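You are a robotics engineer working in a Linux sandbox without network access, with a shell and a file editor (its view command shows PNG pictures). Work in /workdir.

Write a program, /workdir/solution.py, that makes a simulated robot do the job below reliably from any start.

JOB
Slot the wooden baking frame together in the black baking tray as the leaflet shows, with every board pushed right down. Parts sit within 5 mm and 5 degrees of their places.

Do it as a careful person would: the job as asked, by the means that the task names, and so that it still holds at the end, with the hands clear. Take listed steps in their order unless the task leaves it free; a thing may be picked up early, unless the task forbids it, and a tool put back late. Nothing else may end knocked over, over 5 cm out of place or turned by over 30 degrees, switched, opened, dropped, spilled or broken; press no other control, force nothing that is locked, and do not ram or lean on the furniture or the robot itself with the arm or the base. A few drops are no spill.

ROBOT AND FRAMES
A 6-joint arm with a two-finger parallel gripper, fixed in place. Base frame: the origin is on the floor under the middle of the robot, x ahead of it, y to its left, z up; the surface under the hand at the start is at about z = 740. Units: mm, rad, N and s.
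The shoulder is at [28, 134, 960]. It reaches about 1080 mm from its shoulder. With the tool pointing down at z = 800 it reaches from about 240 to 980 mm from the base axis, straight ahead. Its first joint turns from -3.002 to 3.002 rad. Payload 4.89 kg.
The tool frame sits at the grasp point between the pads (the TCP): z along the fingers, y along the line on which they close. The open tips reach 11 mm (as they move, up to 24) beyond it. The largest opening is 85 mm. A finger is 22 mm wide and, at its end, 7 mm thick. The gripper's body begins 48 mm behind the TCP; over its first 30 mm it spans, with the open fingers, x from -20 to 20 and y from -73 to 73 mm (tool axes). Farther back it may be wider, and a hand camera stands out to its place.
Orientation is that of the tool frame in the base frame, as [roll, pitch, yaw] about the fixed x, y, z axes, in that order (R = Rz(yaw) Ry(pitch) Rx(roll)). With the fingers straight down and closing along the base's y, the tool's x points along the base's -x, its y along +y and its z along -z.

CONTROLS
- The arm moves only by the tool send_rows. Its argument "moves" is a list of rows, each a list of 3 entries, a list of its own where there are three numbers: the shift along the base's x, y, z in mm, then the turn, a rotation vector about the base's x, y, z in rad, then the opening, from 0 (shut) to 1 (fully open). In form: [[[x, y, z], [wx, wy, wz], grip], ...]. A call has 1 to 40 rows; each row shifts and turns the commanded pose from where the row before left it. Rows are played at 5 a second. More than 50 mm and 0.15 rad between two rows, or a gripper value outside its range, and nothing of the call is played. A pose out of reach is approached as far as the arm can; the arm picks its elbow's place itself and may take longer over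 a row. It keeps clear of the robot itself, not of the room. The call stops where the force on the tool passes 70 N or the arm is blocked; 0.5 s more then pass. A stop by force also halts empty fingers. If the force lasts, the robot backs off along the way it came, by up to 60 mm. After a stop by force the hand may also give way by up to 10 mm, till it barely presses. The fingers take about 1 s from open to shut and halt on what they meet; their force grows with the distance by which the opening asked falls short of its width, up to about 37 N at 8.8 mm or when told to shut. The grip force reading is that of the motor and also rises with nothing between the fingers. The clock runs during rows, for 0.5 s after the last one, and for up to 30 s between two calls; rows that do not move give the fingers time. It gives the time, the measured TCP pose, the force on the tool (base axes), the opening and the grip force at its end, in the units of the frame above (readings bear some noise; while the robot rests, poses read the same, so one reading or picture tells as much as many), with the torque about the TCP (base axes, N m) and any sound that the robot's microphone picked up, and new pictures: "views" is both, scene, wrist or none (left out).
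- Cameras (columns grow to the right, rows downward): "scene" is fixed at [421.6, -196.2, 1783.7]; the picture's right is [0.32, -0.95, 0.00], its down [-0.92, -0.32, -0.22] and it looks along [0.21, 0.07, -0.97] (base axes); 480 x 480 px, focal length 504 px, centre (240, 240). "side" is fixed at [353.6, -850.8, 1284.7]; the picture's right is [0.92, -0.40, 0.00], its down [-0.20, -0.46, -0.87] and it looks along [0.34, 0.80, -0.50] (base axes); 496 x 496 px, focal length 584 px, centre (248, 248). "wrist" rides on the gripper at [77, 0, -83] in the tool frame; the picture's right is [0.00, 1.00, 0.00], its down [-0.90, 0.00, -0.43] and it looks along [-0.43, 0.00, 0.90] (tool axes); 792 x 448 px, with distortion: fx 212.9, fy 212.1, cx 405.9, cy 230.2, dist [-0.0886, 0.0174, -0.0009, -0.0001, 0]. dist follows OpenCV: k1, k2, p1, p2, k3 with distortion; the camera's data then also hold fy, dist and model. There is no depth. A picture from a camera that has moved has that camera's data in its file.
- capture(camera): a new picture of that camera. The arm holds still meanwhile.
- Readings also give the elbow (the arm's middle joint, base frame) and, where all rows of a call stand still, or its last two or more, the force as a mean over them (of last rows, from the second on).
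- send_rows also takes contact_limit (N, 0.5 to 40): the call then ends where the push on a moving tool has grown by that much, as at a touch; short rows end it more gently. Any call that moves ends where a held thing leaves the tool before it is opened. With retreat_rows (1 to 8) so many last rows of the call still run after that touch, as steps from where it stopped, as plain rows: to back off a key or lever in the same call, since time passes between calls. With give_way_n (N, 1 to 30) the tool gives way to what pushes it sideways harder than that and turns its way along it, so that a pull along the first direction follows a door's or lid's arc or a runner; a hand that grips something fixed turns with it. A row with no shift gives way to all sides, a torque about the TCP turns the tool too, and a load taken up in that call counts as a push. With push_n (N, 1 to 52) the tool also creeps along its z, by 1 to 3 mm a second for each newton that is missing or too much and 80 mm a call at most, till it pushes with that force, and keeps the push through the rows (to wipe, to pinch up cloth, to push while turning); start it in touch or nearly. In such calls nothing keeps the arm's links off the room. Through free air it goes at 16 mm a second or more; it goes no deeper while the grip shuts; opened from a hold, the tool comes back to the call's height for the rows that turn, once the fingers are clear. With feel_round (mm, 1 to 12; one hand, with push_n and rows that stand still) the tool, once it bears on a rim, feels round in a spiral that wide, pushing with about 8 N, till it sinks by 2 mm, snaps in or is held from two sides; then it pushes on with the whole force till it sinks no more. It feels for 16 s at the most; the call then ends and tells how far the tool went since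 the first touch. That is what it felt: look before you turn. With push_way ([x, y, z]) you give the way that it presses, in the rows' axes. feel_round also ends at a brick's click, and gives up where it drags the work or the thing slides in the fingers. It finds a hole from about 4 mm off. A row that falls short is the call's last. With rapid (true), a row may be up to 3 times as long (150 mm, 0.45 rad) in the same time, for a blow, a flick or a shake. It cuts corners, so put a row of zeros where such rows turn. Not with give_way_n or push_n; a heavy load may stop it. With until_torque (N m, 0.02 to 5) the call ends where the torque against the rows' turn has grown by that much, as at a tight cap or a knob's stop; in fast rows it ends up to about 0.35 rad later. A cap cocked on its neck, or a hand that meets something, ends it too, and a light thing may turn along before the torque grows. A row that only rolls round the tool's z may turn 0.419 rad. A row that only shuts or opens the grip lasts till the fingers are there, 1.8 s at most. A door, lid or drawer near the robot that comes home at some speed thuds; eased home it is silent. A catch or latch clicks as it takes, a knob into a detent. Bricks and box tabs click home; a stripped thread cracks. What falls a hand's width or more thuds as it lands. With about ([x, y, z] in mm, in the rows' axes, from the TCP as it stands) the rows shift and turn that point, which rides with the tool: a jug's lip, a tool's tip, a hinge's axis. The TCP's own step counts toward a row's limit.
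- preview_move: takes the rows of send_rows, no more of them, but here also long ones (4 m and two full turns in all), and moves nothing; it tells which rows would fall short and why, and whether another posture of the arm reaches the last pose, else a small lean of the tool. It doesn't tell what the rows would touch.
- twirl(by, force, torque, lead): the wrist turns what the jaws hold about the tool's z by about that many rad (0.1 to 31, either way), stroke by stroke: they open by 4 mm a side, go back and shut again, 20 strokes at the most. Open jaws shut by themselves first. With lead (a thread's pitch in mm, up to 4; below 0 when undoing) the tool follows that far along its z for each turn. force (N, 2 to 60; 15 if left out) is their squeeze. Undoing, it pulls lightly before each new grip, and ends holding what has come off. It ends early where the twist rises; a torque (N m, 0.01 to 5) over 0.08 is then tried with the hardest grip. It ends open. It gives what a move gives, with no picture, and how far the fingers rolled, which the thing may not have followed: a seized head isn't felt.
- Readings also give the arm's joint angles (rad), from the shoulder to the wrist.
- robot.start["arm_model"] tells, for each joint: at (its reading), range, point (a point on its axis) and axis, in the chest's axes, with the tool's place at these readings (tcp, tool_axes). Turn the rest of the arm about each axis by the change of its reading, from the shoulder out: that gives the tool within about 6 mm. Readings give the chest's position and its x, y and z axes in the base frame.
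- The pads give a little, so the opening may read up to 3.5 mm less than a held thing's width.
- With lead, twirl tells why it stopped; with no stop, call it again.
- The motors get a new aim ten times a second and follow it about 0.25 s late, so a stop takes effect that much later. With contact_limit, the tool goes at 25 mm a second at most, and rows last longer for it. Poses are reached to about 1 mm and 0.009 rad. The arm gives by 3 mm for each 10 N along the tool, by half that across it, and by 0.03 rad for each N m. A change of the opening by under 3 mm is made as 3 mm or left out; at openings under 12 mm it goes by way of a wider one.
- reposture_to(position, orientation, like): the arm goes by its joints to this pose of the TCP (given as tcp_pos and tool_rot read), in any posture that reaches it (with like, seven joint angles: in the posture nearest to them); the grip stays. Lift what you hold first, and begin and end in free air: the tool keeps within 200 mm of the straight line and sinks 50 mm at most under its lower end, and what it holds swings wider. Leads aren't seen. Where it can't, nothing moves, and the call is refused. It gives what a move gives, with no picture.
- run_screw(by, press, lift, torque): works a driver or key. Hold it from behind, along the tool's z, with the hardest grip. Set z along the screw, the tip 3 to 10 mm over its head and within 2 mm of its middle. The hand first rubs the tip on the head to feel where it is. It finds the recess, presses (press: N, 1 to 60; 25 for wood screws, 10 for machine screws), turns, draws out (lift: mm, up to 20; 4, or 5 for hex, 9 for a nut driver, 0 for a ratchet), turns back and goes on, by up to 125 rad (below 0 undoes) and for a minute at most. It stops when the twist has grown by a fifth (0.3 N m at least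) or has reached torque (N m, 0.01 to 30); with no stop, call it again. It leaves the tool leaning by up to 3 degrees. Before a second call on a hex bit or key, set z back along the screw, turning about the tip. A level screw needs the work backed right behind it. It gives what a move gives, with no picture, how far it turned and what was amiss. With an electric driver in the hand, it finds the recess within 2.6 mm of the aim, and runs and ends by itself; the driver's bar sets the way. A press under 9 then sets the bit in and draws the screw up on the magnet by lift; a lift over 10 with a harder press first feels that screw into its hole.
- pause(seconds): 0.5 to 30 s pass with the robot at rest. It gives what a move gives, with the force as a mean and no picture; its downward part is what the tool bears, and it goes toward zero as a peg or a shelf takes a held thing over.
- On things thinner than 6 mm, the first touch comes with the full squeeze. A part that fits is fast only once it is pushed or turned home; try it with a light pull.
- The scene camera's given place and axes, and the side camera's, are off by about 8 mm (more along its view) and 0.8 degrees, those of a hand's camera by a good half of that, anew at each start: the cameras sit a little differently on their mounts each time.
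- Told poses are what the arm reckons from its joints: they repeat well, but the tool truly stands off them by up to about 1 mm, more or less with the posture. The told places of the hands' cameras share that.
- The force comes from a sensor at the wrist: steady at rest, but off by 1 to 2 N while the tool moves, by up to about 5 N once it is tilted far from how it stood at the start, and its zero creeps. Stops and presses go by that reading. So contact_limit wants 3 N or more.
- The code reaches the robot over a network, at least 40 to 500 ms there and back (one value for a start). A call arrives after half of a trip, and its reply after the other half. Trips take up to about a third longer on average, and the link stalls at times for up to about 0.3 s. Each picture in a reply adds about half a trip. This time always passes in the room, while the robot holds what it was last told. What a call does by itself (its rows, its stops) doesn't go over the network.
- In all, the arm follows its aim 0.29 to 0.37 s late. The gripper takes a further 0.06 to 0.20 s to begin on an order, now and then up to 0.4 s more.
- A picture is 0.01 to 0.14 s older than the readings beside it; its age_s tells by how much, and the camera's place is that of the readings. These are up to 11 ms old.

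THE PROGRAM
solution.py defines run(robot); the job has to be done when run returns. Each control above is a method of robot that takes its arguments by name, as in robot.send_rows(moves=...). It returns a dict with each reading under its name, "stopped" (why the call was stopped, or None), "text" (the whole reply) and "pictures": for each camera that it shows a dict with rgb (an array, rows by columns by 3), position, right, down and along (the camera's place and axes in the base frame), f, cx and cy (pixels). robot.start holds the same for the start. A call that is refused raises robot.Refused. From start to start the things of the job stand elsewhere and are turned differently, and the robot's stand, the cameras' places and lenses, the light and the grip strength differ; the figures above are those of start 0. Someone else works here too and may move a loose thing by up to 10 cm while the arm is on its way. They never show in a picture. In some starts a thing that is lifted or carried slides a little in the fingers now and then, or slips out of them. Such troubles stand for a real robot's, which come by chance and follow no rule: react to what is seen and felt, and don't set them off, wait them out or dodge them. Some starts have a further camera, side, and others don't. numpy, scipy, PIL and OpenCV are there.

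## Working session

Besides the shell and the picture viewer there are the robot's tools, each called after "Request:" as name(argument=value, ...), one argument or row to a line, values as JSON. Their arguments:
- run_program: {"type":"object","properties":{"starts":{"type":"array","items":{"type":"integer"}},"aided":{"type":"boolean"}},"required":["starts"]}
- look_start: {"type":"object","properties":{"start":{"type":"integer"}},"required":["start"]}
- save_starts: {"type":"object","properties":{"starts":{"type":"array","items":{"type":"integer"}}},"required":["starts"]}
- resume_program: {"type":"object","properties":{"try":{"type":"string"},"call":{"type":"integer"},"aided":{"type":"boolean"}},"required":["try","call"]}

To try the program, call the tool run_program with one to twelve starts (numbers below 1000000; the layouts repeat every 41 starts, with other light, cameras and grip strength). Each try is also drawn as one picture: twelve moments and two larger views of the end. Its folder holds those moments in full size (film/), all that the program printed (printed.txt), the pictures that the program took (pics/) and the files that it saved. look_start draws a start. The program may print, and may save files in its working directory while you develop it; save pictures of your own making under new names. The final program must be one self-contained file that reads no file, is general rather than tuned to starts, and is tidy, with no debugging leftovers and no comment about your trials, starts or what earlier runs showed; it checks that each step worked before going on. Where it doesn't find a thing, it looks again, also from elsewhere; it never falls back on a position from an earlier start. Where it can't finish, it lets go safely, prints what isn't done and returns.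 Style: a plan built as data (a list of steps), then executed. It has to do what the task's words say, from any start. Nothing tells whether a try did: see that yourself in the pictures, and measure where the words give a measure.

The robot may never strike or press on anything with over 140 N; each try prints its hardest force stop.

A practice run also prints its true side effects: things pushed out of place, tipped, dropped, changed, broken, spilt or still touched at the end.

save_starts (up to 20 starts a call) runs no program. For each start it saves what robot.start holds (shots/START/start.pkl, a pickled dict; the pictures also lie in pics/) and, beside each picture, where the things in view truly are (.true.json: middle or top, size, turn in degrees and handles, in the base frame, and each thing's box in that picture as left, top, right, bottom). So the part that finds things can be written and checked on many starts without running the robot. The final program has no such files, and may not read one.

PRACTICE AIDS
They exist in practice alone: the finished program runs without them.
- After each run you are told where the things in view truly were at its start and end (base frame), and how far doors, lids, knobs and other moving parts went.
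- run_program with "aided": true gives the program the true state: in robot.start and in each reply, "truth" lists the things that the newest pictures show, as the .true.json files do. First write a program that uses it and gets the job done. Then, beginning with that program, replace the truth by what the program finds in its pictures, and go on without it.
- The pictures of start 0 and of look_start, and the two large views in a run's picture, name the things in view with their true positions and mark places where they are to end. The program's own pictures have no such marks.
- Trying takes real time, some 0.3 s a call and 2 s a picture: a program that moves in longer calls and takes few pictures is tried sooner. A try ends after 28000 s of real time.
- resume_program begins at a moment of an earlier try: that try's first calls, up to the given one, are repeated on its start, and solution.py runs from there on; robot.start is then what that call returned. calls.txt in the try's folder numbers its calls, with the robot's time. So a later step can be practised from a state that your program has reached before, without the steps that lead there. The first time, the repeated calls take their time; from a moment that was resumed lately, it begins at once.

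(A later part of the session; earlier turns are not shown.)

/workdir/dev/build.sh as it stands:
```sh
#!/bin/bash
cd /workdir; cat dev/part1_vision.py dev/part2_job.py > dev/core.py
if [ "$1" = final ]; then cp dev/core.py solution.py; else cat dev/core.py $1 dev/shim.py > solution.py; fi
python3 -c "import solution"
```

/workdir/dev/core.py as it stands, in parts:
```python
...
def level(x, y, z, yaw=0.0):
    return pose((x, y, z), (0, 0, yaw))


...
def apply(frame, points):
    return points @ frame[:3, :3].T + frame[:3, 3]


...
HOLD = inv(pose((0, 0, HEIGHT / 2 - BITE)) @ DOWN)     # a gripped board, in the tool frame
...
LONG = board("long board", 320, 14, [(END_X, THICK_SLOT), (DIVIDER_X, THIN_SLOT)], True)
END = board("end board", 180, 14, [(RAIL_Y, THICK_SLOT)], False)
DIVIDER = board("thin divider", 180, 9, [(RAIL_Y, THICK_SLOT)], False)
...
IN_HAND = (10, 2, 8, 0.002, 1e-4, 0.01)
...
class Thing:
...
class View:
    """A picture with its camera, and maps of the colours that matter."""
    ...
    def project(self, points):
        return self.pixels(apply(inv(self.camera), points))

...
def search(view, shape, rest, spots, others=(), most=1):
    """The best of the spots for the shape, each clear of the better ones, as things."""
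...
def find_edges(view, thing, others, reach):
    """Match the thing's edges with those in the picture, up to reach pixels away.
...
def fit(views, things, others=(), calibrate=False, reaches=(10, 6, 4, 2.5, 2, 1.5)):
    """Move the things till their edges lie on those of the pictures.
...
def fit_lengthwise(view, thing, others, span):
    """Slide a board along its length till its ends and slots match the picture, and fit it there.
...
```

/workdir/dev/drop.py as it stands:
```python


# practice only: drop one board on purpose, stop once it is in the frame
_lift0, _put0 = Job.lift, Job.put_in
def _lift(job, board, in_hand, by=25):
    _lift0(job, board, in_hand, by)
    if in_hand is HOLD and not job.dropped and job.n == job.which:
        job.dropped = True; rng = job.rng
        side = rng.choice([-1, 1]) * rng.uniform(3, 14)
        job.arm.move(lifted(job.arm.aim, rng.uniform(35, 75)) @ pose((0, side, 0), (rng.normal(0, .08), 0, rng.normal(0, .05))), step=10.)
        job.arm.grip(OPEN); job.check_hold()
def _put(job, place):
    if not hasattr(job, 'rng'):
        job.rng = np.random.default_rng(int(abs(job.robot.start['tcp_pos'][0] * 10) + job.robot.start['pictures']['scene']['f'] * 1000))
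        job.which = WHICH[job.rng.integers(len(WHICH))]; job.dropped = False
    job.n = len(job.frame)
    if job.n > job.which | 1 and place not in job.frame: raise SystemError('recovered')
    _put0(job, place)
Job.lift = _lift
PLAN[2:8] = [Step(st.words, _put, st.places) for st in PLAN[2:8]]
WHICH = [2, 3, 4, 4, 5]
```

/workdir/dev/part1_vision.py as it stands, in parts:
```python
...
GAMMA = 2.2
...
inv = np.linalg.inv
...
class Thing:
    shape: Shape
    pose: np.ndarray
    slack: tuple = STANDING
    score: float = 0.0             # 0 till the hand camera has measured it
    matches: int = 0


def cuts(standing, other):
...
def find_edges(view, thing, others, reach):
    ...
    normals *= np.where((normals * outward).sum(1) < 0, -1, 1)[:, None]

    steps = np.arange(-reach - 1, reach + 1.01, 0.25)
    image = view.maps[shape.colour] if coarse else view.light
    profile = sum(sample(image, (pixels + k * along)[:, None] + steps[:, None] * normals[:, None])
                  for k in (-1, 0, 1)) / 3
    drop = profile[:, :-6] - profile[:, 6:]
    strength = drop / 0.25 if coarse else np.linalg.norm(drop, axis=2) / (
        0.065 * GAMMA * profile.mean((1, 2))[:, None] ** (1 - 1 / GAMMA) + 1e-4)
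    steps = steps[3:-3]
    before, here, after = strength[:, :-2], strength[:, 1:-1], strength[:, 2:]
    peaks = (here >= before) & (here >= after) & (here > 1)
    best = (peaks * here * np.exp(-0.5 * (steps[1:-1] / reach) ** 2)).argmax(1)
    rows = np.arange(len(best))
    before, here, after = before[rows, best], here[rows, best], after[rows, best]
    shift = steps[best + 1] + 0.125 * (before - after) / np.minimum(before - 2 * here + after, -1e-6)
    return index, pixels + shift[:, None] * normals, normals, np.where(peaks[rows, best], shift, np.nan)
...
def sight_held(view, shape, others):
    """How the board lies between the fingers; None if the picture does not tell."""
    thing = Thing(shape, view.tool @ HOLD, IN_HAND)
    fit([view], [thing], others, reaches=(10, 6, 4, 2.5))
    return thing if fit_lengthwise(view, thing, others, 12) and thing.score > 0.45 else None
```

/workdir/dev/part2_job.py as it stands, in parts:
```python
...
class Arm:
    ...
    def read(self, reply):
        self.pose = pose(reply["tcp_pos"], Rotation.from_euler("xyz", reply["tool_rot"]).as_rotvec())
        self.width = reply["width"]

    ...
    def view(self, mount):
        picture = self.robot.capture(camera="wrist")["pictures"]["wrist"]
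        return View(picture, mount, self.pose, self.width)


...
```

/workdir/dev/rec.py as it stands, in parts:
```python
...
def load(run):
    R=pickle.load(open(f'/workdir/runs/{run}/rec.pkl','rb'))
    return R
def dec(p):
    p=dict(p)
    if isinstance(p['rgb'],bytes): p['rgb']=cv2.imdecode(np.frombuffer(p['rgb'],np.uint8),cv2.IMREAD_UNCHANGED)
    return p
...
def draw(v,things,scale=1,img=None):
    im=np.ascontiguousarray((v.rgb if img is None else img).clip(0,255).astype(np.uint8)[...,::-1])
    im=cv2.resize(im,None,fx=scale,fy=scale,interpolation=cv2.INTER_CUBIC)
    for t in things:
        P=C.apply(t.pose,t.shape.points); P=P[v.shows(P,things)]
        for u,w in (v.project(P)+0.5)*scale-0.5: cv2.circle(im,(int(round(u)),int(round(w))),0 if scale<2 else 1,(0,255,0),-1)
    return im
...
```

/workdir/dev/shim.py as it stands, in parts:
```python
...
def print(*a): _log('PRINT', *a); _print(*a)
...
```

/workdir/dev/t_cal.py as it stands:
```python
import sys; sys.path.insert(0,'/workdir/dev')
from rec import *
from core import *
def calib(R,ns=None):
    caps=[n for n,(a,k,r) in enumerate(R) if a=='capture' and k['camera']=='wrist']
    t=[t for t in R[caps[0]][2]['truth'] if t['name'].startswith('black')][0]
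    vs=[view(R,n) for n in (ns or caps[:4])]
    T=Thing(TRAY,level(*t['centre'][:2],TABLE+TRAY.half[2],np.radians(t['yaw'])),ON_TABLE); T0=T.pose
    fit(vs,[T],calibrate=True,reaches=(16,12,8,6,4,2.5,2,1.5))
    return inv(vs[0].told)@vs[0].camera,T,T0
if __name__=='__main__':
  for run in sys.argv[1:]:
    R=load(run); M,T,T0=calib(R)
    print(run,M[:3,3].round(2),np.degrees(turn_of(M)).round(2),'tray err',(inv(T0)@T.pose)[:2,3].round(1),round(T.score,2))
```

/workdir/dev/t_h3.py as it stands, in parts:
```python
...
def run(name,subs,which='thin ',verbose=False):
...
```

```bash
cd /workdir; cat > dev/t.py <<'E'
import sys; sys.path.insert(0,'/workdir/dev')
from rec import *
from core import *
SH={'long ':LONG,'end b':END,'thin ':DIVIDER}
S=pickle.load(open('/workdir/dev/held.pkl','rb')); ims=[]
want=[('022_start24',141),('015_start14',107),('015_start17',117),('022_start29',107),('021_start37',156),('015_start23',159),('014_start8',105),('022_start25',127)]
for s in S:
    if (s['run'],s['n']) not in want: continue
    v=View(dec(s['pic']),s['M'],s['tool'],s['w']); oth=[Thing(SH[a],level(*c,np.radians(y))) for a,c,y in s['oth']]
    th=Thing(DIVIDER,v.tool@HOLD,IN_HAND); fit([v],[th],oth,reaches=(10,6,4,2.5)); fit_lengthwise(v,th,oth,12)
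    idx,pix,nrm,off=find_edges(v,th,oth,1.5); P=v.project(apply(th.pose,th.shape.points[idx]))
    im=draw(v,[],4,img=255*(v.rgb/255)**0.6)
    for p,o in zip(P,off):
        cv2.circle(im,tuple(((p+0.5)*4-0.5).round().astype(int).tolist()),2,(0,255,0) if abs(o)<0.8 else (0,255,255) if np.isfinite(o) else (0,0,255),-1)
    ims.append(im[250:1400,1500:1740]); print(s['run'],s['M'][:3,3].round(1),th.score,len(idx))
cv2.imwrite('dev/t.png',np.hstack(ims))
E
python3 dev/t.py
```

```text
014_start8 [-1.2 -2.  -7.9] 0.75 64
015_start14 [-3.3  3.4  7.7] 0.47692307692307695 65
015_start17 [  2.2  -0.  -12.6] 0.5 58
015_start23 [ 1.8 -1.4 -5. ] 0.5737704918032787 61
021_start37 [2.9 2.1 0.6] 0.5238095238095238 63
022_start24 [-5.8  5.8 -7.1] 0.43333333333333335 29
022_start25 [-3.7 -1.1 -0.4] 0.5125 79
022_start29 [ 2.1  2.7 -6.8] 0.47540983606557374 60
```

View /workdir/dev/t.png

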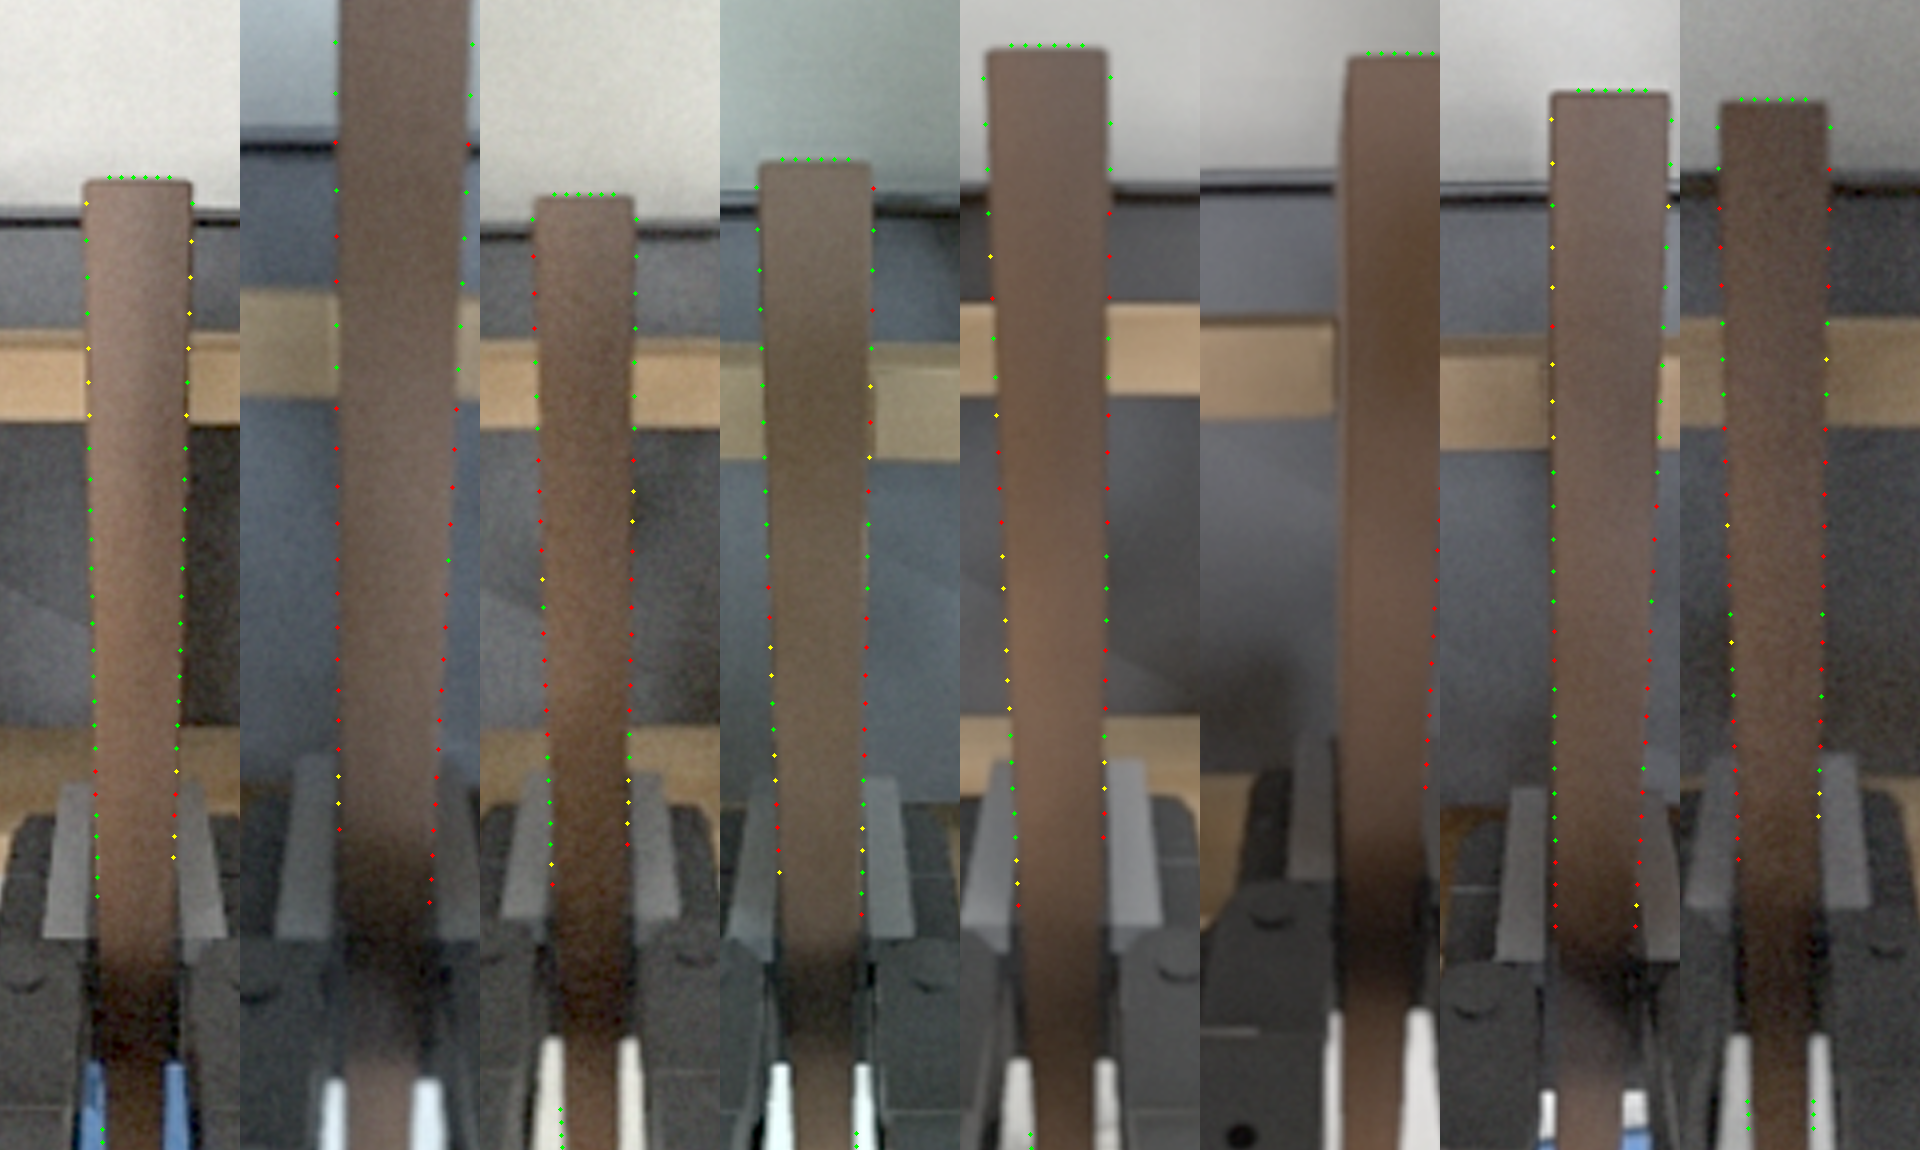

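```bash
cd /workdir; python3 - <<'E'
p='dev/part1_vision.py'; s=open(p).read()
s=s.replace('''    matches: int = 0
''','''    matches: int = 0
    contrast: float = 0.065        # the least step in a picture that counts as one of its edges
''',1)
s=s.replace("0.065 * GAMMA * profile","thing.contrast * GAMMA * profile")
s=s.replace("Thing(shape, view.tool @ HOLD, IN_HAND)","Thing(shape, view.tool @ HOLD, IN_HAND, contrast=0.04)")
open(p,'w').write(s)
p='dev/t_h3.py'; s=open(p).read()
s=s[:s.index("    V={")]+'''    A=(U,"(np.maximum(a, b) > 0.004) & (np.minimum(a, b) < 0.004)"); AB=(U,"(np.maximum(a, b) > 0.015) & (np.minimum(a, b) < 0.015)")
    c=lambda x:("contrast=0.04","contrast=%s"%x)
    np.set_printoptions(suppress=True)
    for k in sys.argv[1:]: run(k,eval(k))
'''
open(p,'w').write(s)
E
dev/build.sh; (python3 dev/t_h3.py "[]" "[A]" "[AB]" & python3 dev/t_h3.py "[c(.03)]" "[c(.03),A]" "[c(.03),AB]"; wait)
```

```text
[] 141 none 0 mean [-0.36  0.2  -0.99  0.26 -0.02  0.82 51.67] std [ 1.02  0.89  1.81  0.89  0.15  0.08 10.91] score pct [0.47 0.7  0.77]
[c(.03)] 141 none 0 mean [-0.35  0.2  -0.94  0.26 -0.02  0.84 53.13] std [ 1.02  0.89  1.82  0.89  0.15  0.06 10.39] score pct [0.66 0.73 0.81]
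[c(.03),A] 141 none 0 mean [-0.38  0.23 -1.08  0.29 -0.01  0.84 59.64] std [ 0.99  0.91  1.77  0.91  0.14  0.07 11.9 ] score pct [0.51 0.72 0.8 ]
[A] 141 none 0 mean [-0.39  0.23 -1.11  0.29 -0.01  0.81 57.77] std [ 0.99  0.9   1.76  0.91  0.15  0.07 11.57] score pct [0.5  0.69 0.76]
[c(.03),AB] 141 none 0 mean [-0.33  0.21 -0.79  0.27 -0.02  0.83 56.48] std [1.02 0.88 2.23 0.89 0.15 0.06 7.33] score pct [0.63 0.7  0.8 ]
[AB] 140 none 1 mean [-0.35  0.2  -0.93  0.26 -0.02  0.81 55.04] std [1.01 0.88 2.17 0.89 0.16 0.07 8.23] score pct [0.54 0.69 0.76]
```

```bash
cd /workdir; sed -i 's/contrast=0.04/contrast=0.03/; s/and thing.score > 0.45 else None/and thing.score > 0.5 else None/' dev/part1_vision.py; dev/build.sh; cat > dev/t_h4.py <<'E'
import sys; sys.path.insert(0,'/workdir/dev')
from t_cal import *
SH={'long ':LONG,'end b':END,'thin ':DIVIDER}
S=pickle.load(open('/workdir/dev/held.pkl','rb')); out=[]
for s in S[int(sys.argv[1])::2]:
    v=View(dec(s['pic']),s['M'],s['tool'],s['w']); t=s['t']; sh=SH[t['name'][:5]]
    oth=[Thing(SH[a],level(*c,np.radians(y))) for a,c,y in s['oth']]
    th=sight_held(v,sh,oth)
    true=apply(inv(v.tool@HOLD),np.array(t['centre'],float))
    if th is None: print(s['run'],s['n'],sh.name,'NONE',true.round(1),t['tilt']); continue
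    rel=inv(v.tool@HOLD)@th.pose; e=rel[:3,3]-true
    if abs(e[0])>3 or abs(e[2])>4.5 or th.score<0.6: print(s['run'],s['n'],sh.name[:4],'true',true.round(1),t['tilt'],'got',rel[:3,3].round(1),'%.2f'%th.score)
    out.append((s['run'],sh.name,true,rel[:3,3],s['M'],t['tilt']))
pickle.dump(out,open('/tmp/h%s.pkl'%sys.argv[1],'wb'))
E
(python3 dev/t_h4.py 0 & python3 dev/t_h4.py 1; wait); python3 - <<'E'
import pickle,numpy as np
o=pickle.load(open('/tmp/h0.pkl','rb'))+pickle.load(open('/tmp/h1.pkl','rb'))
for nm in ('long board','end board','thin divider'):
    d=[x for x in o if x[1]==nm and np.abs(x[2]).max()<8]
    T=np.array([x[2] for x in d]); M=np.array([x[3] for x in d])
    for k in range(3): print(nm,'xyz'[k],'true std %.2f meas std %.2f err std %.2f slope %.2f'%(T[:,k].std(),M[:,k].std(),(M-T)[:,k].std(),np.polyfit(M[:,k],T[:,k],1)[0]))
E
```

```text
012_start3 54 long board NONE [-3.5  0.1 -1.8] 0
015_start5 102 thin true [-1.6 -0.6  0.7] 1 got [-1.   0.7 -7.1] 0.82
011_start0 19 long board NONE [3.9 1.4 1. ] 0
011_start1 84 end  true [-28.4   0.1  -3.8] 5 got [-11.5   1.4  -8.3] 0.66
016_start14 25 long true [  2.4   0.5 -23.5] 5 got [  3.2  -2.7 -15.1] 0.68
long board x true std 1.38 meas std 1.44 err std 0.96 slope 0.74
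long board y true std 0.52 meas std 1.16 err std 1.16 slope 0.10
long board z true std 1.33 meas std 1.52 err std 0.62 slope 0.80
end board x true std 1.02 meas std 0.88 err std 0.97 slope 0.56
end board y true std 0.43 meas std 0.91 err std 0.91 slope 0.12
end board z true std 1.31 meas std 1.46 err std 0.74 slope 0.77
thin divider x true std 1.12 meas std 0.94 err std 1.02 slope 0.61
thin divider y true std 0.48 meas std 0.89 err std 0.89 slope 0.15
thin divider z true std 1.24 meas std 2.13 err std 1.82 slope 0.30
```

```bash
cd /workdir; grep -H "PRINT" runs/01[4-9]_*/log.txt runs/02*/log.txt | grep -v "recovered\|The frame stands" | sed 's/.*: the \(long board\|end board\|thin divider\)/B/; s/.*PRINT [^:]*: //' | sort | uniq -c | sort -rn | head -20; grep -l "not go right" runs/01[4-9]_*/log.txt runs/02*/log.txt; echo; grep -h "'contact_limit': 14" runs/01[4-9]_*/log.txt runs/02*/log.txt | wc -l;  grep -h "'contact_limit': 10} .*STOP" runs/01[4-9]_*/log.txt runs/02*/log.txt | wc -l; grep -H "'contact_limit': 14" runs/01[4-9]_*/log.txt runs/02*/log.txt | cut -c1-150
```

```text
     29 B has slipped out of the fingers
     15 the fingers met something above the long board
     13 B does not go right down
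     12 B is not under the hand
     10 there is no bare patch of table
      7 B is not where it was
      5 the hold on the thin divider is not clear
      4 the hand camera does not find the tray
      3 the arm was stopped on its way (stopped in row 5: the held thing left the tool; the commanded pose is now the measured one)
      3 stand the first long board in the tray; stand the second long board in the tray; slot in the first end board; slot in the second end board; slot in the first divider; slot in the second divider; take the hand away
      2 the arm was stopped on its way (stopped in row 6: the held thing left the tool; the commanded pose is now the measured one)
      2 the arm does not get to its place
      1 the tray is not where it was
      1 the fingers did not close on the end board
      1 slot in the second divider; take the hand away
      1 runs/019_start29/log.txt:PRINT ~~~~~~~~~^^^^^^^
      1 runs/019_start27/log.txt:PRINT ~~~~~~~~~^^^^^^^
      1 runs/019_start25/log.txt:PRINT ~~~~~~~~~^^^^^^^
      1 runs/015_start19/log.txt:PRINT fell
runs/014_start5/log.txt
runs/014_start6/log.txt
runs/016_start14/log.txt
runs/018_start29/log.txt
runs/022_start25/log.txt

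40
224
runs/014_start12/log.txt:  #76 t146 n9 d[0.3, 0.4, -20.1] {'contact_limit': 14} -> [742.0, 44.8, 796.5] F [0.4, 0.1, -0.5] w 14.0  
runs/014_start5/log.txt:  #67 t121 n9 d[-0.1, 0.2, -20.8] {'contact_limit': 14} -> [500.4, -25.8, 796.3] F [0.0, -0.6, -0.4] w 14.0  
runs/014_start5/log.txt:  #140 t249 n10 d[-0.3, -0.6, -23.1] {'contact_limit': 14} -> [659.2, -106.1, 797.1] F [2.4, 5.6, 6.1] w 8.8  
runs/014_start5/log.txt:  #149 t265 n5 d[-0.3, -1.3, -7.5] {'contact_limit': 14} -> [657.3, -106.8, 795.3] F [3.4, 5.7, 8.7] w 8.8  
runs/014_start5/log.txt:  #159 t281 n16 d[0.3, -0.2, -39.4] {'contact_limit': 14} -> [656.5, -107.5, 833.9] F [0.3, -1.4, -0.4] w 8.8 STOP in row 5: t
runs/014_start6/log.txt:  #94 t178 n9 d[-0.2, -0.2, -19.5] {'contact_limit': 14} -> [718.9, -264.8, 797.5] F [-0.1, 1.2, -0.1] w 14.1  
runs/014_start6/log.txt:  #137 t259 n10 d[-0.2, -0.2, -23.3] {'contact_limit': 14} -> [711.5, -176.2, 822.5] F [-0.4, 0.3, 1.9] w 8.8 STOP in row 5: t
runs/014_start6/log.txt:  #145 t274 n11 d[0.1, -0.0, -24.7] {'contact_limit': 14} -> [713.1, -176.6, 822.7] F [-0.1, 0.5, 1.7] w 8.8 STOP in row 5: th
runs/014_start6/log.txt:  #153 t288 n10 d[-0.0, 0.2, -23.9] {'contact_limit': 14} -> [712.2, -176.6, 822.6] F [0.0, 0.8, 1.0] w 8.8 STOP in row 4: the
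runs/014_start7/log.txt:  #99 t213 n9 d[0.1, -0.3, -20.6] {'contact_limit': 14} -> [694.0, -351.2, 796.3] F [-0.3, 0.3, -0.8] w 14.1  
runs/014_start8/log.txt:  #132 t236 n9 d[-0.2, 0.4, -18.7] {'contact_limit': 14} -> [734.1, -139.0, 797.6] F [0.1, 0.5, -0.1] w 8.8  
runs/015_start14/log.txt:  #90 t169 n9 d[-0.0, 0.5, -20.6] {'contact_limit': 14} -> [779.8, -118.8, 797.2] F [-1.3, -0.7, -0.9] w 14.0  
runs/015_start17/log.txt:  #102 t240 n9 d[-0.1, 0.3, -20.0] {'contact_limit': 14} -> [645.6, -200.2, 801.0] F [0.7, 0.5, -0.4] w 14.1  
runs/015_start17/log.txt:  #122 t286 n10 d[0.3, 0.3, -21.4] {'contact_limit': 14} -> [785.2, -93.6, 796.0] F [-0.5, 0.3, -0.1] w 9.0  
runs/015_start18/log.txt:  #71 t149 n10 d[-0.6, -0.6, -21.2] {'contact_limit': 14} -> [761.9, 78.9, 795.7] F [0.0, 0.2, -0.7] w 13.9  
runs/015_start18/log.txt:  #115 t234 n9 d[-0.2, 0.2, -18.6] {'contact_limit': 14} -> [740.2, -6.1, 798.6] F [0.2, 0.2, -0.5] w 8.7  
runs/015_start18/log.txt:  #135 t275 n8 d[-0.0, -0.1, -18.0] {'contact_limit': 14} -> [716.5, -90.4, 799.7] F [0.1, 0.1, -0.6] w 8.7  
runs/015_start23/log.txt:  #164 t294 n10 d[-0.4, -0.3, -22.8] {'contact_limit': 14} -> [798.7, -104.5, 793.8] F [0.5, -0.5, 0.3] w 8.8  
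runs/015_start4/log.txt:  #131 t274 n10 d[-0.6, -0.2, -21.1] {'contact_limit': 14} -> [588.2, -95.4, 795.8] F [0.0, -0.2, -0.3] w 8.9  
runs/015_start5/log.txt:  #67 t125 n9 d[-0.3, 0.3, -20.1] {'contact_limit': 14} -> [500.0, -26.7, 797.1] F [-0.1, -0.2, -0.4] w 14.0  
runs/015_start5/log.txt:  #110 t201 n8 d[-0.1, 0.0, -17.6] {'contact_limit': 14} -> [580.5, -64.4, 799.2] F [0.4, -0.8, -0.6] w 8.8  
runs/015_start5/log.txt:  #133 t241 n9 d[0.1, -0.1, -20.3] {'contact_limit': 14} -> [660.9, -102.6, 796.9] F [0.7, -0.3, 0.1] w 8.8  
runs/015_start6/log.txt:  #132 t253 n10 d[-0.3, 0.0, -21.5] {'contact_limit': 14} -> [729.0, -177.7, 795.7] F [0.2, 0.1, 0.1] w 8.8  
runs/016_start14/log.txt:  #29 t59 n2 d[0.5, 0.3, -2.7] {'contact_limit': 14} -> [633.7, -125.0, 813.7] F [-2.0, -0.3, 3.1] w 14.0  
runs/017_start0/log.txt:  #115 t295 n10 d[-0.3, 0.0, -21.4] {'contact_limit': 14} -> [588.8, -51.5, 796.9] F [0.5, 0.3, -0.4] w 14.1  
runs/017_start5/log.txt:  #68 t133 n10 d[-0.3, 0.4, -22.0] {'contact_limit': 14} -> [502.7, -22.7, 825.9] F [0.5, -0.7, -0.2] w 14.0  
runs/018_start29/log.txt:  #36 t67 n2 d[0.1, 0.1, -2.5] {'contact_limit': 14} -> [645.2, -217.0, 795.1] F [-1.2, 0.6, 5.1] w 14.1  
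runs/018_start29/log.txt:  #47 t82 n2 d[0.2, 0.2, -2.3] {'contact_limit': 14} -> [644.2, -221.6, 795.1] F [-1.1, 0.5, 4.7] w 14.1  
runs/021_start32/log.txt:  #157 t363 n9 d[0.1, -0.3, -19.9] {'contact_limit': 14} -> [602.3, -281.2, 798.7] F [0.7, 0.2, -1.3] w 13.9  
runs/021_start36/log.txt:  #76 t170 n9 d[-0.1, 0.0, -19.0] {'contact_limit': 14} -> [715.7, 47.6, 798.6] F [0.6, 0.6, -0.8] w 14.0  
runs/021_start36/log.txt:  #169 t391 n9 d[-0.4, 0.0, -18.4] {'contact_limit': 14} -> [687.9, -36.2, 798.8] F [0.8, 0.2, 0.7] w 8.8  
runs/021_start38/log.txt:  #140 t364 n9 d[0.5, 0.2, -20.4] {'contact_limit': 14} -> [626.5, -320.1, 795.9] F [-0.7, 0.5, -1.5] w 14.0  
runs/022_start24/log.txt:  #103 t197 n9 d[0.5, 0.7, -19.1] {'contact_limit': 14} -> [809.1, -238.0, 797.2] F [-0.2, -0.3, 0.7] w 14.0  
runs/022_start25/log.txt:  #100 t220 n9 d[-0.3, 0.6, -20.2] {'contact_limit': 14} -> [938.6, -133.3, 820.4] F [-0.4, 0.0, -0.8] w 14.1 STOP in row 6: 
runs/022_start25/log.txt:  #109 t237 n9 d[-0.8, -0.1, -19.5] {'contact_limit': 14} -> [936.4, -132.6, 801.7] F [-0.8, -0.2, 0.3] w 14.1  
runs/022_start25/log.txt:  #154 t336 n8 d[0.5, 0.4, -17.2] {'contact_limit': 14} -> [855.5, -101.8, 811.3] F [-0.4, -0.5, -1.3] w 9.3 STOP in row 7: t
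runs/022_start25/log.txt:  #163 t352 n11 d[0.0, 0.6, -26.5] {'contact_limit': 14} -> [852.3, -103.5, 794.8] F [0.2, 0.0, -0.3] w 9.0  
runs/022_start27/log.txt:  #113 t255 n9 d[-0.1, -0.2, -18.9] {'contact_limit': 14} -> [625.2, -21.3, 797.5] F [0.1, -0.1, 0.0] w 8.8  
runs/022_start39/log.txt:  #112 t221 n8 d[-0.4, -0.8, -17.8] {'contact_limit': 14} -> [667.3, -40.2, 798.5] F [-0.1, 0.7, -0.3] w 8.7  
runs/022_start39/log.txt:  #131 t259 n8 d[0.4, -0.7, -17.9] {'contact_limit': 14} -> [752.7, -67.4, 798.9] F [-0.4, 0.2, -0.2] w 8.7  
```

```bash
cd /workdir; cat > dev/t_jam.py <<'E'
import glob,re,sys,numpy as np
rows=[]
for f in sorted(sum([glob.glob('/workdir/runs/%s_*/log.txt'%p) for p in sys.argv[1:]],[])):
    L=open(f).read().split('\n'); 
    for i,l in enumerate(L):
        if l.startswith('== put_down') and 'long' not in l:
            blk=[]
            for x in L[i+1:i+22]:
                if x.startswith(('==','PRINT')): break
                blk.append(x)
            h=[re.match(r'   held \((\S+) (\S+) (\S+) y(\S+)',x) for x in blk]; h=[x for x in h if x]
            d=[x for x in blk if "'contact_limit': 6}" in x]
            if len(h)<2 or not d or L[i-1].startswith('PRINT'): continue
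            F=re.search(r'F \[(.*?)\]',d[0]).group(1)
            rows.append((f.split('/')[-2],'thin' in l,*map(float,h[-1].groups()),'STOP' in d[0]))
y=np.array([r[3] for r in rows]); st=np.array([r[-1] for r in rows]); print(len(y),st.sum())
for a,b in ((0,.3),(.3,.6),(.6,1),(1,1.5),(1.5,9)):
    m=(abs(y)>=a)&(abs(y)<b); print(a,b,m.sum(),st[m].sum())
E
python3 dev/t_jam.py '01[4-9]' '02[0-2]'
```

```text
134 30
0 0.3 24 4
0.3 0.6 24 6
0.6 1 45 9
1 1.5 28 7
1.5 9 13 4
```

```bash
cd /workdir; sed -i 's/^WHICH = .*/WHICH = [0, 1]/' dev/drop.py; dev/build.sh dev/drop.py
```

```text
(no output)
```

Request:
run_program(
  starts=[25,24,65,72,44,56],
  aided=true,
)

```text
start 25: the program ran to its end; ended at 246 s after 102 calls; force stops 0; side effects: none; picture: runs/023_start25/film.png
truly, at the start (base frame, mm): black baking tray middle [813.0, -88.0, 748.0], turned 160.0 degrees; long board middle [794.0, 206.0, 775.0], turned -9.0 degrees; end board middle [794.0, -480.0, 775.0], turned -68.0 degrees; thin divider middle [735.0, -504.0, 775.0], turned -68.0 degrees; long board middle [784.0, 143.0, 775.0], turned -9.0 degrees; end board middle [912.0, -432.0, 775.0], turned -68.0 degrees; thin divider middle [853.0, -456.0, 775.0], turned -68.0 degrees; drying stand middle [789.0, 175.0, 751.0], turned -9.0 degrees
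truly, at the end (base frame, mm): black baking tray middle [813.0, -88.0, 748.0], turned 160.0 degrees; long board middle [832.0, -31.0, 773.0], turned 160.0 degrees; end board middle [794.0, -480.0, 775.0], turned -68.0 degrees; thin divider middle [735.0, -504.0, 775.0], turned -68.0 degrees; long board middle [792.0, -143.0, 773.0], turned -20.0 degrees; end board middle [912.0, -432.0, 775.0], turned -68.0 degrees; thin divider middle [853.0, -456.0, 775.0], turned -68.0 degrees; drying stand middle [789.0, 174.0, 751.0], turned -9.0 degrees; baking frame leaflet middle [1160.0, -230.0, 873.0], turned -85.0 degrees
stand the first long board in the tray: the long board has slipped out of the fingers
recovered

start 24: the program ran to its end; ended at 214 s after 99 calls; force stops 0; side effects: none; picture: runs/023_start24/film.png
truly, at the start (base frame, mm): black baking tray middle [732.0, -134.0, 748.0], turned 126.0 degrees; long board middle [802.0, 219.0, 775.0], turned -1.0 degrees; end board middle [739.0, -451.0, 775.0], turned -106.0 degrees; thin divider middle [678.0, -434.0, 775.0], turned -106.0 degrees; long board middle [801.0, 155.0, 775.0], turned -1.0 degrees; end board middle [862.0, -486.0, 775.0], turned -106.0 degrees; thin divider middle [801.0, -469.0, 775.0], turned -106.0 degrees
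truly, at the end (base frame, mm): black baking tray middle [732.0, -134.0, 748.0], turned 126.0 degrees; long board middle [779.0, -99.0, 773.0], turned 127.0 degrees; end board middle [739.0, -451.0, 775.0], turned -106.0 degrees; thin divider middle [678.0, -434.0, 775.0], turned -106.0 degrees; long board middle [684.0, -170.0, 773.0], turned -53.0 degrees; end board middle [862.0, -486.0, 775.0], turned -106.0 degrees; thin divider middle [801.0, -469.0, 775.0], turned -106.0 degrees; baking frame leaflet middle [1058.0, -91.0, 873.0], turned -91.0 degrees; drying stand middle [802.0, 186.0, 751.0], turned -2.0 degrees; drying stand middle [770.0, -460.0, 751.0], turned -106.0 degrees
stand the first long board in the tray: the long board has slipped out of the fingers
recovered

start 65: the program ran to its end; ended at 133 s after 68 calls; force stops 0; side effects: none; picture: runs/023_start65/film.png
truly, at the start (base frame, mm): black baking tray middle [732.0, -134.0, 748.0], turned 126.0 degrees; long board middle [802.0, 219.0, 775.0], turned -1.0 degrees; end board middle [739.0, -451.0, 775.0], turned -106.0 degrees; thin divider middle [678.0, -434.0, 775.0], turned -106.0 degrees; long board middle [801.0, 155.0, 775.0], turned -1.0 degrees; end board middle [862.0, -486.0, 775.0], turned -106.0 degrees; thin divider middle [801.0, -469.0, 775.0], turned -106.0 degrees
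truly, at the end (base frame, mm): black baking tray middle [732.0, -134.0, 748.0], turned 126.0 degrees; long board middle [684.0, -170.0, 773.0], turned -53.0 degrees; end board middle [739.0, -451.0, 775.0], turned -106.0 degrees; thin divider middle [678.0, -434.0, 775.0], turned -106.0 degrees; long board middle [780.0, -99.0, 773.0], turned -53.0 degrees; end board middle [862.0, -486.0, 775.0], turned -106.0 degrees; thin divider middle [801.0, -469.0, 775.0], turned -106.0 degrees; baking frame leaflet middle [1058.0, -91.0, 873.0], turned -91.0 degrees; drying stand middle [802.0, 187.0, 751.0], turned -1.0 degrees; drying stand middle [770.0, -460.0, 751.0], turned -106.0 degrees
stand the first long board in the tray: the long board has slipped out of the fingers
recovered

start 72: the program ran to its end; ended at 458 s after 200 calls; force stops 1, the hardest at 70 N; side effects: none; picture: runs/023_start72/film.png
truly, at the start (base frame, mm): black baking tray middle [698.0, -135.0, 748.0], turned -66.0 degrees; long board middle [659.0, 191.0, 775.0], turned -11.0 degrees; end board middle [658.0, -489.0, 775.0], turned -122.0 degrees; thin divider middle [604.0, -455.0, 775.0], turned -122.0 degrees; long board middle [646.0, 129.0, 775.0], turned -11.0 degrees; end board middle [766.0, -558.0, 775.0], turned -122.0 degrees; thin divider middle [712.0, -523.0, 775.0], turned -122.0 degrees
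truly, at the end (base frame, mm): black baking tray middle [698.0, -135.0, 748.0], turned -66.0 degrees; long board middle [642.0, -159.0, 773.0], turned -66.0 degrees; end board middle [658.0, -489.0, 775.0], turned -122.0 degrees; thin divider middle [604.0, -455.0, 775.0], turned -122.0 degrees; long board middle [751.0, -110.0, 773.0], turned -66.0 degrees; end board middle [766.0, -558.0, 775.0], turned -122.0 degrees; thin divider middle [712.0, -523.0, 775.0], turned -122.0 degrees; baking frame leaflet middle [1004.0, -248.0, 873.0], turned -87.0 degrees; drying stand middle [653.0, 158.0, 751.0], turned -12.0 degrees; drying stand middle [685.0, -506.0, 751.0], turned -122.0 degrees
stand the second long board in the tray: the long board has slipped out of the fingers
stand the second long board in the tray: the long board has slipped out of the fingers
stand the second long board in the tray: the long board has slipped out of the fingers
stand the second long board in the tray: the long board has slipped out of the fingers
stand the second long board in the tray: the long board has slipped out of the fingers
stand the second long board in the tray: the arm was stopped on its way (stopped in row 12: the force on the tool passed its limit at 70 N (the readings are from after the stop); the commanded pose is now the measured one)
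recovered

start 44: the program ran to its end; ended at 226 s after 93 calls; force stops 0; side effects: none; picture: runs/023_start44/film.png
truly, at the start (base frame, mm): black baking tray middle [694.0, -210.0, 748.0], turned -123.0 degrees; long board middle [711.0, 155.0, 775.0], turned -24.0 degrees; end board middle [662.0, -544.0, 775.0], turned -104.0 degrees; thin divider middle [600.0, -528.0, 775.0], turned -104.0 degrees; long board middle [685.0, 96.0, 775.0], turned -24.0 degrees; end board middle [786.0, -575.0, 775.0], turned -104.0 degrees; thin divider middle [724.0, -559.0, 775.0], turned -104.0 degrees; drying stand middle [693.0, -551.0, 751.0], turned -104.0 degrees
truly, at the end (base frame, mm): black baking tray middle [694.0, -210.0, 748.0], turned -123.0 degrees; long board middle [643.0, -177.0, 773.0], turned 56.0 degrees; end board middle [662.0, -544.0, 775.0], turned -104.0 degrees; thin divider middle [600.0, -528.0, 775.0], turned -104.0 degrees; long board middle [743.0, -244.0, 773.0], turned 56.0 degrees; end board middle [786.0, -575.0, 775.0], turned -104.0 degrees; thin divider middle [724.0, -559.0, 775.0], turned -104.0 degrees; baking frame leaflet middle [1037.0, -298.0, 873.0], turned -96.0 degrees; drying stand middle [693.0, -551.0, 751.0], turned -104.0 degrees; drying stand middle [698.0, 125.0, 751.0], turned -24.0 degrees
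stand the second long board in the tray: the long board has slipped out of the fingers
recovered

start 56: the program ran to its end; ended at 156 s after 69 calls; force stops 0; side effects: none; picture: runs/023_start56/film.png
truly, at the start (base frame, mm): black baking tray middle [817.0, -143.0, 748.0], turned -94.0 degrees; long board middle [778.0, 220.0, 775.0], turned -5.0 degrees; end board middle [659.0, -433.0, 775.0], turned -94.0 degrees; thin divider middle [595.0, -428.0, 775.0], turned -94.0 degrees; long board middle [773.0, 157.0, 775.0], turned -5.0 degrees; end board middle [786.0, -442.0, 775.0], turned -94.0 degrees; thin divider middle [722.0, -438.0, 775.0], turned -94.0 degrees
truly, at the end (base frame, mm): black baking tray middle [817.0, -143.0, 748.0], turned -94.0 degrees; long board middle [877.0, -146.0, 773.0], turned -94.0 degrees; end board middle [659.0, -433.0, 775.0], turned -94.0 degrees; thin divider middle [595.0, -428.0, 775.0], turned -94.0 degrees; long board middle [757.0, -137.0, 773.0], turned -94.0 degrees; end board middle [786.0, -442.0, 775.0], turned -94.0 degrees; thin divider middle [722.0, -438.0, 775.0], turned -94.0 degrees; baking frame leaflet middle [1109.0, -45.0, 873.0], turned -83.0 degrees; drying stand middle [690.0, -435.0, 751.0], turned -94.0 degrees; drying stand middle [775.0, 189.0, 751.0], turned -5.0 degrees
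stand the first long board in the tray: the long board has slipped out of the fingers
recovered
```

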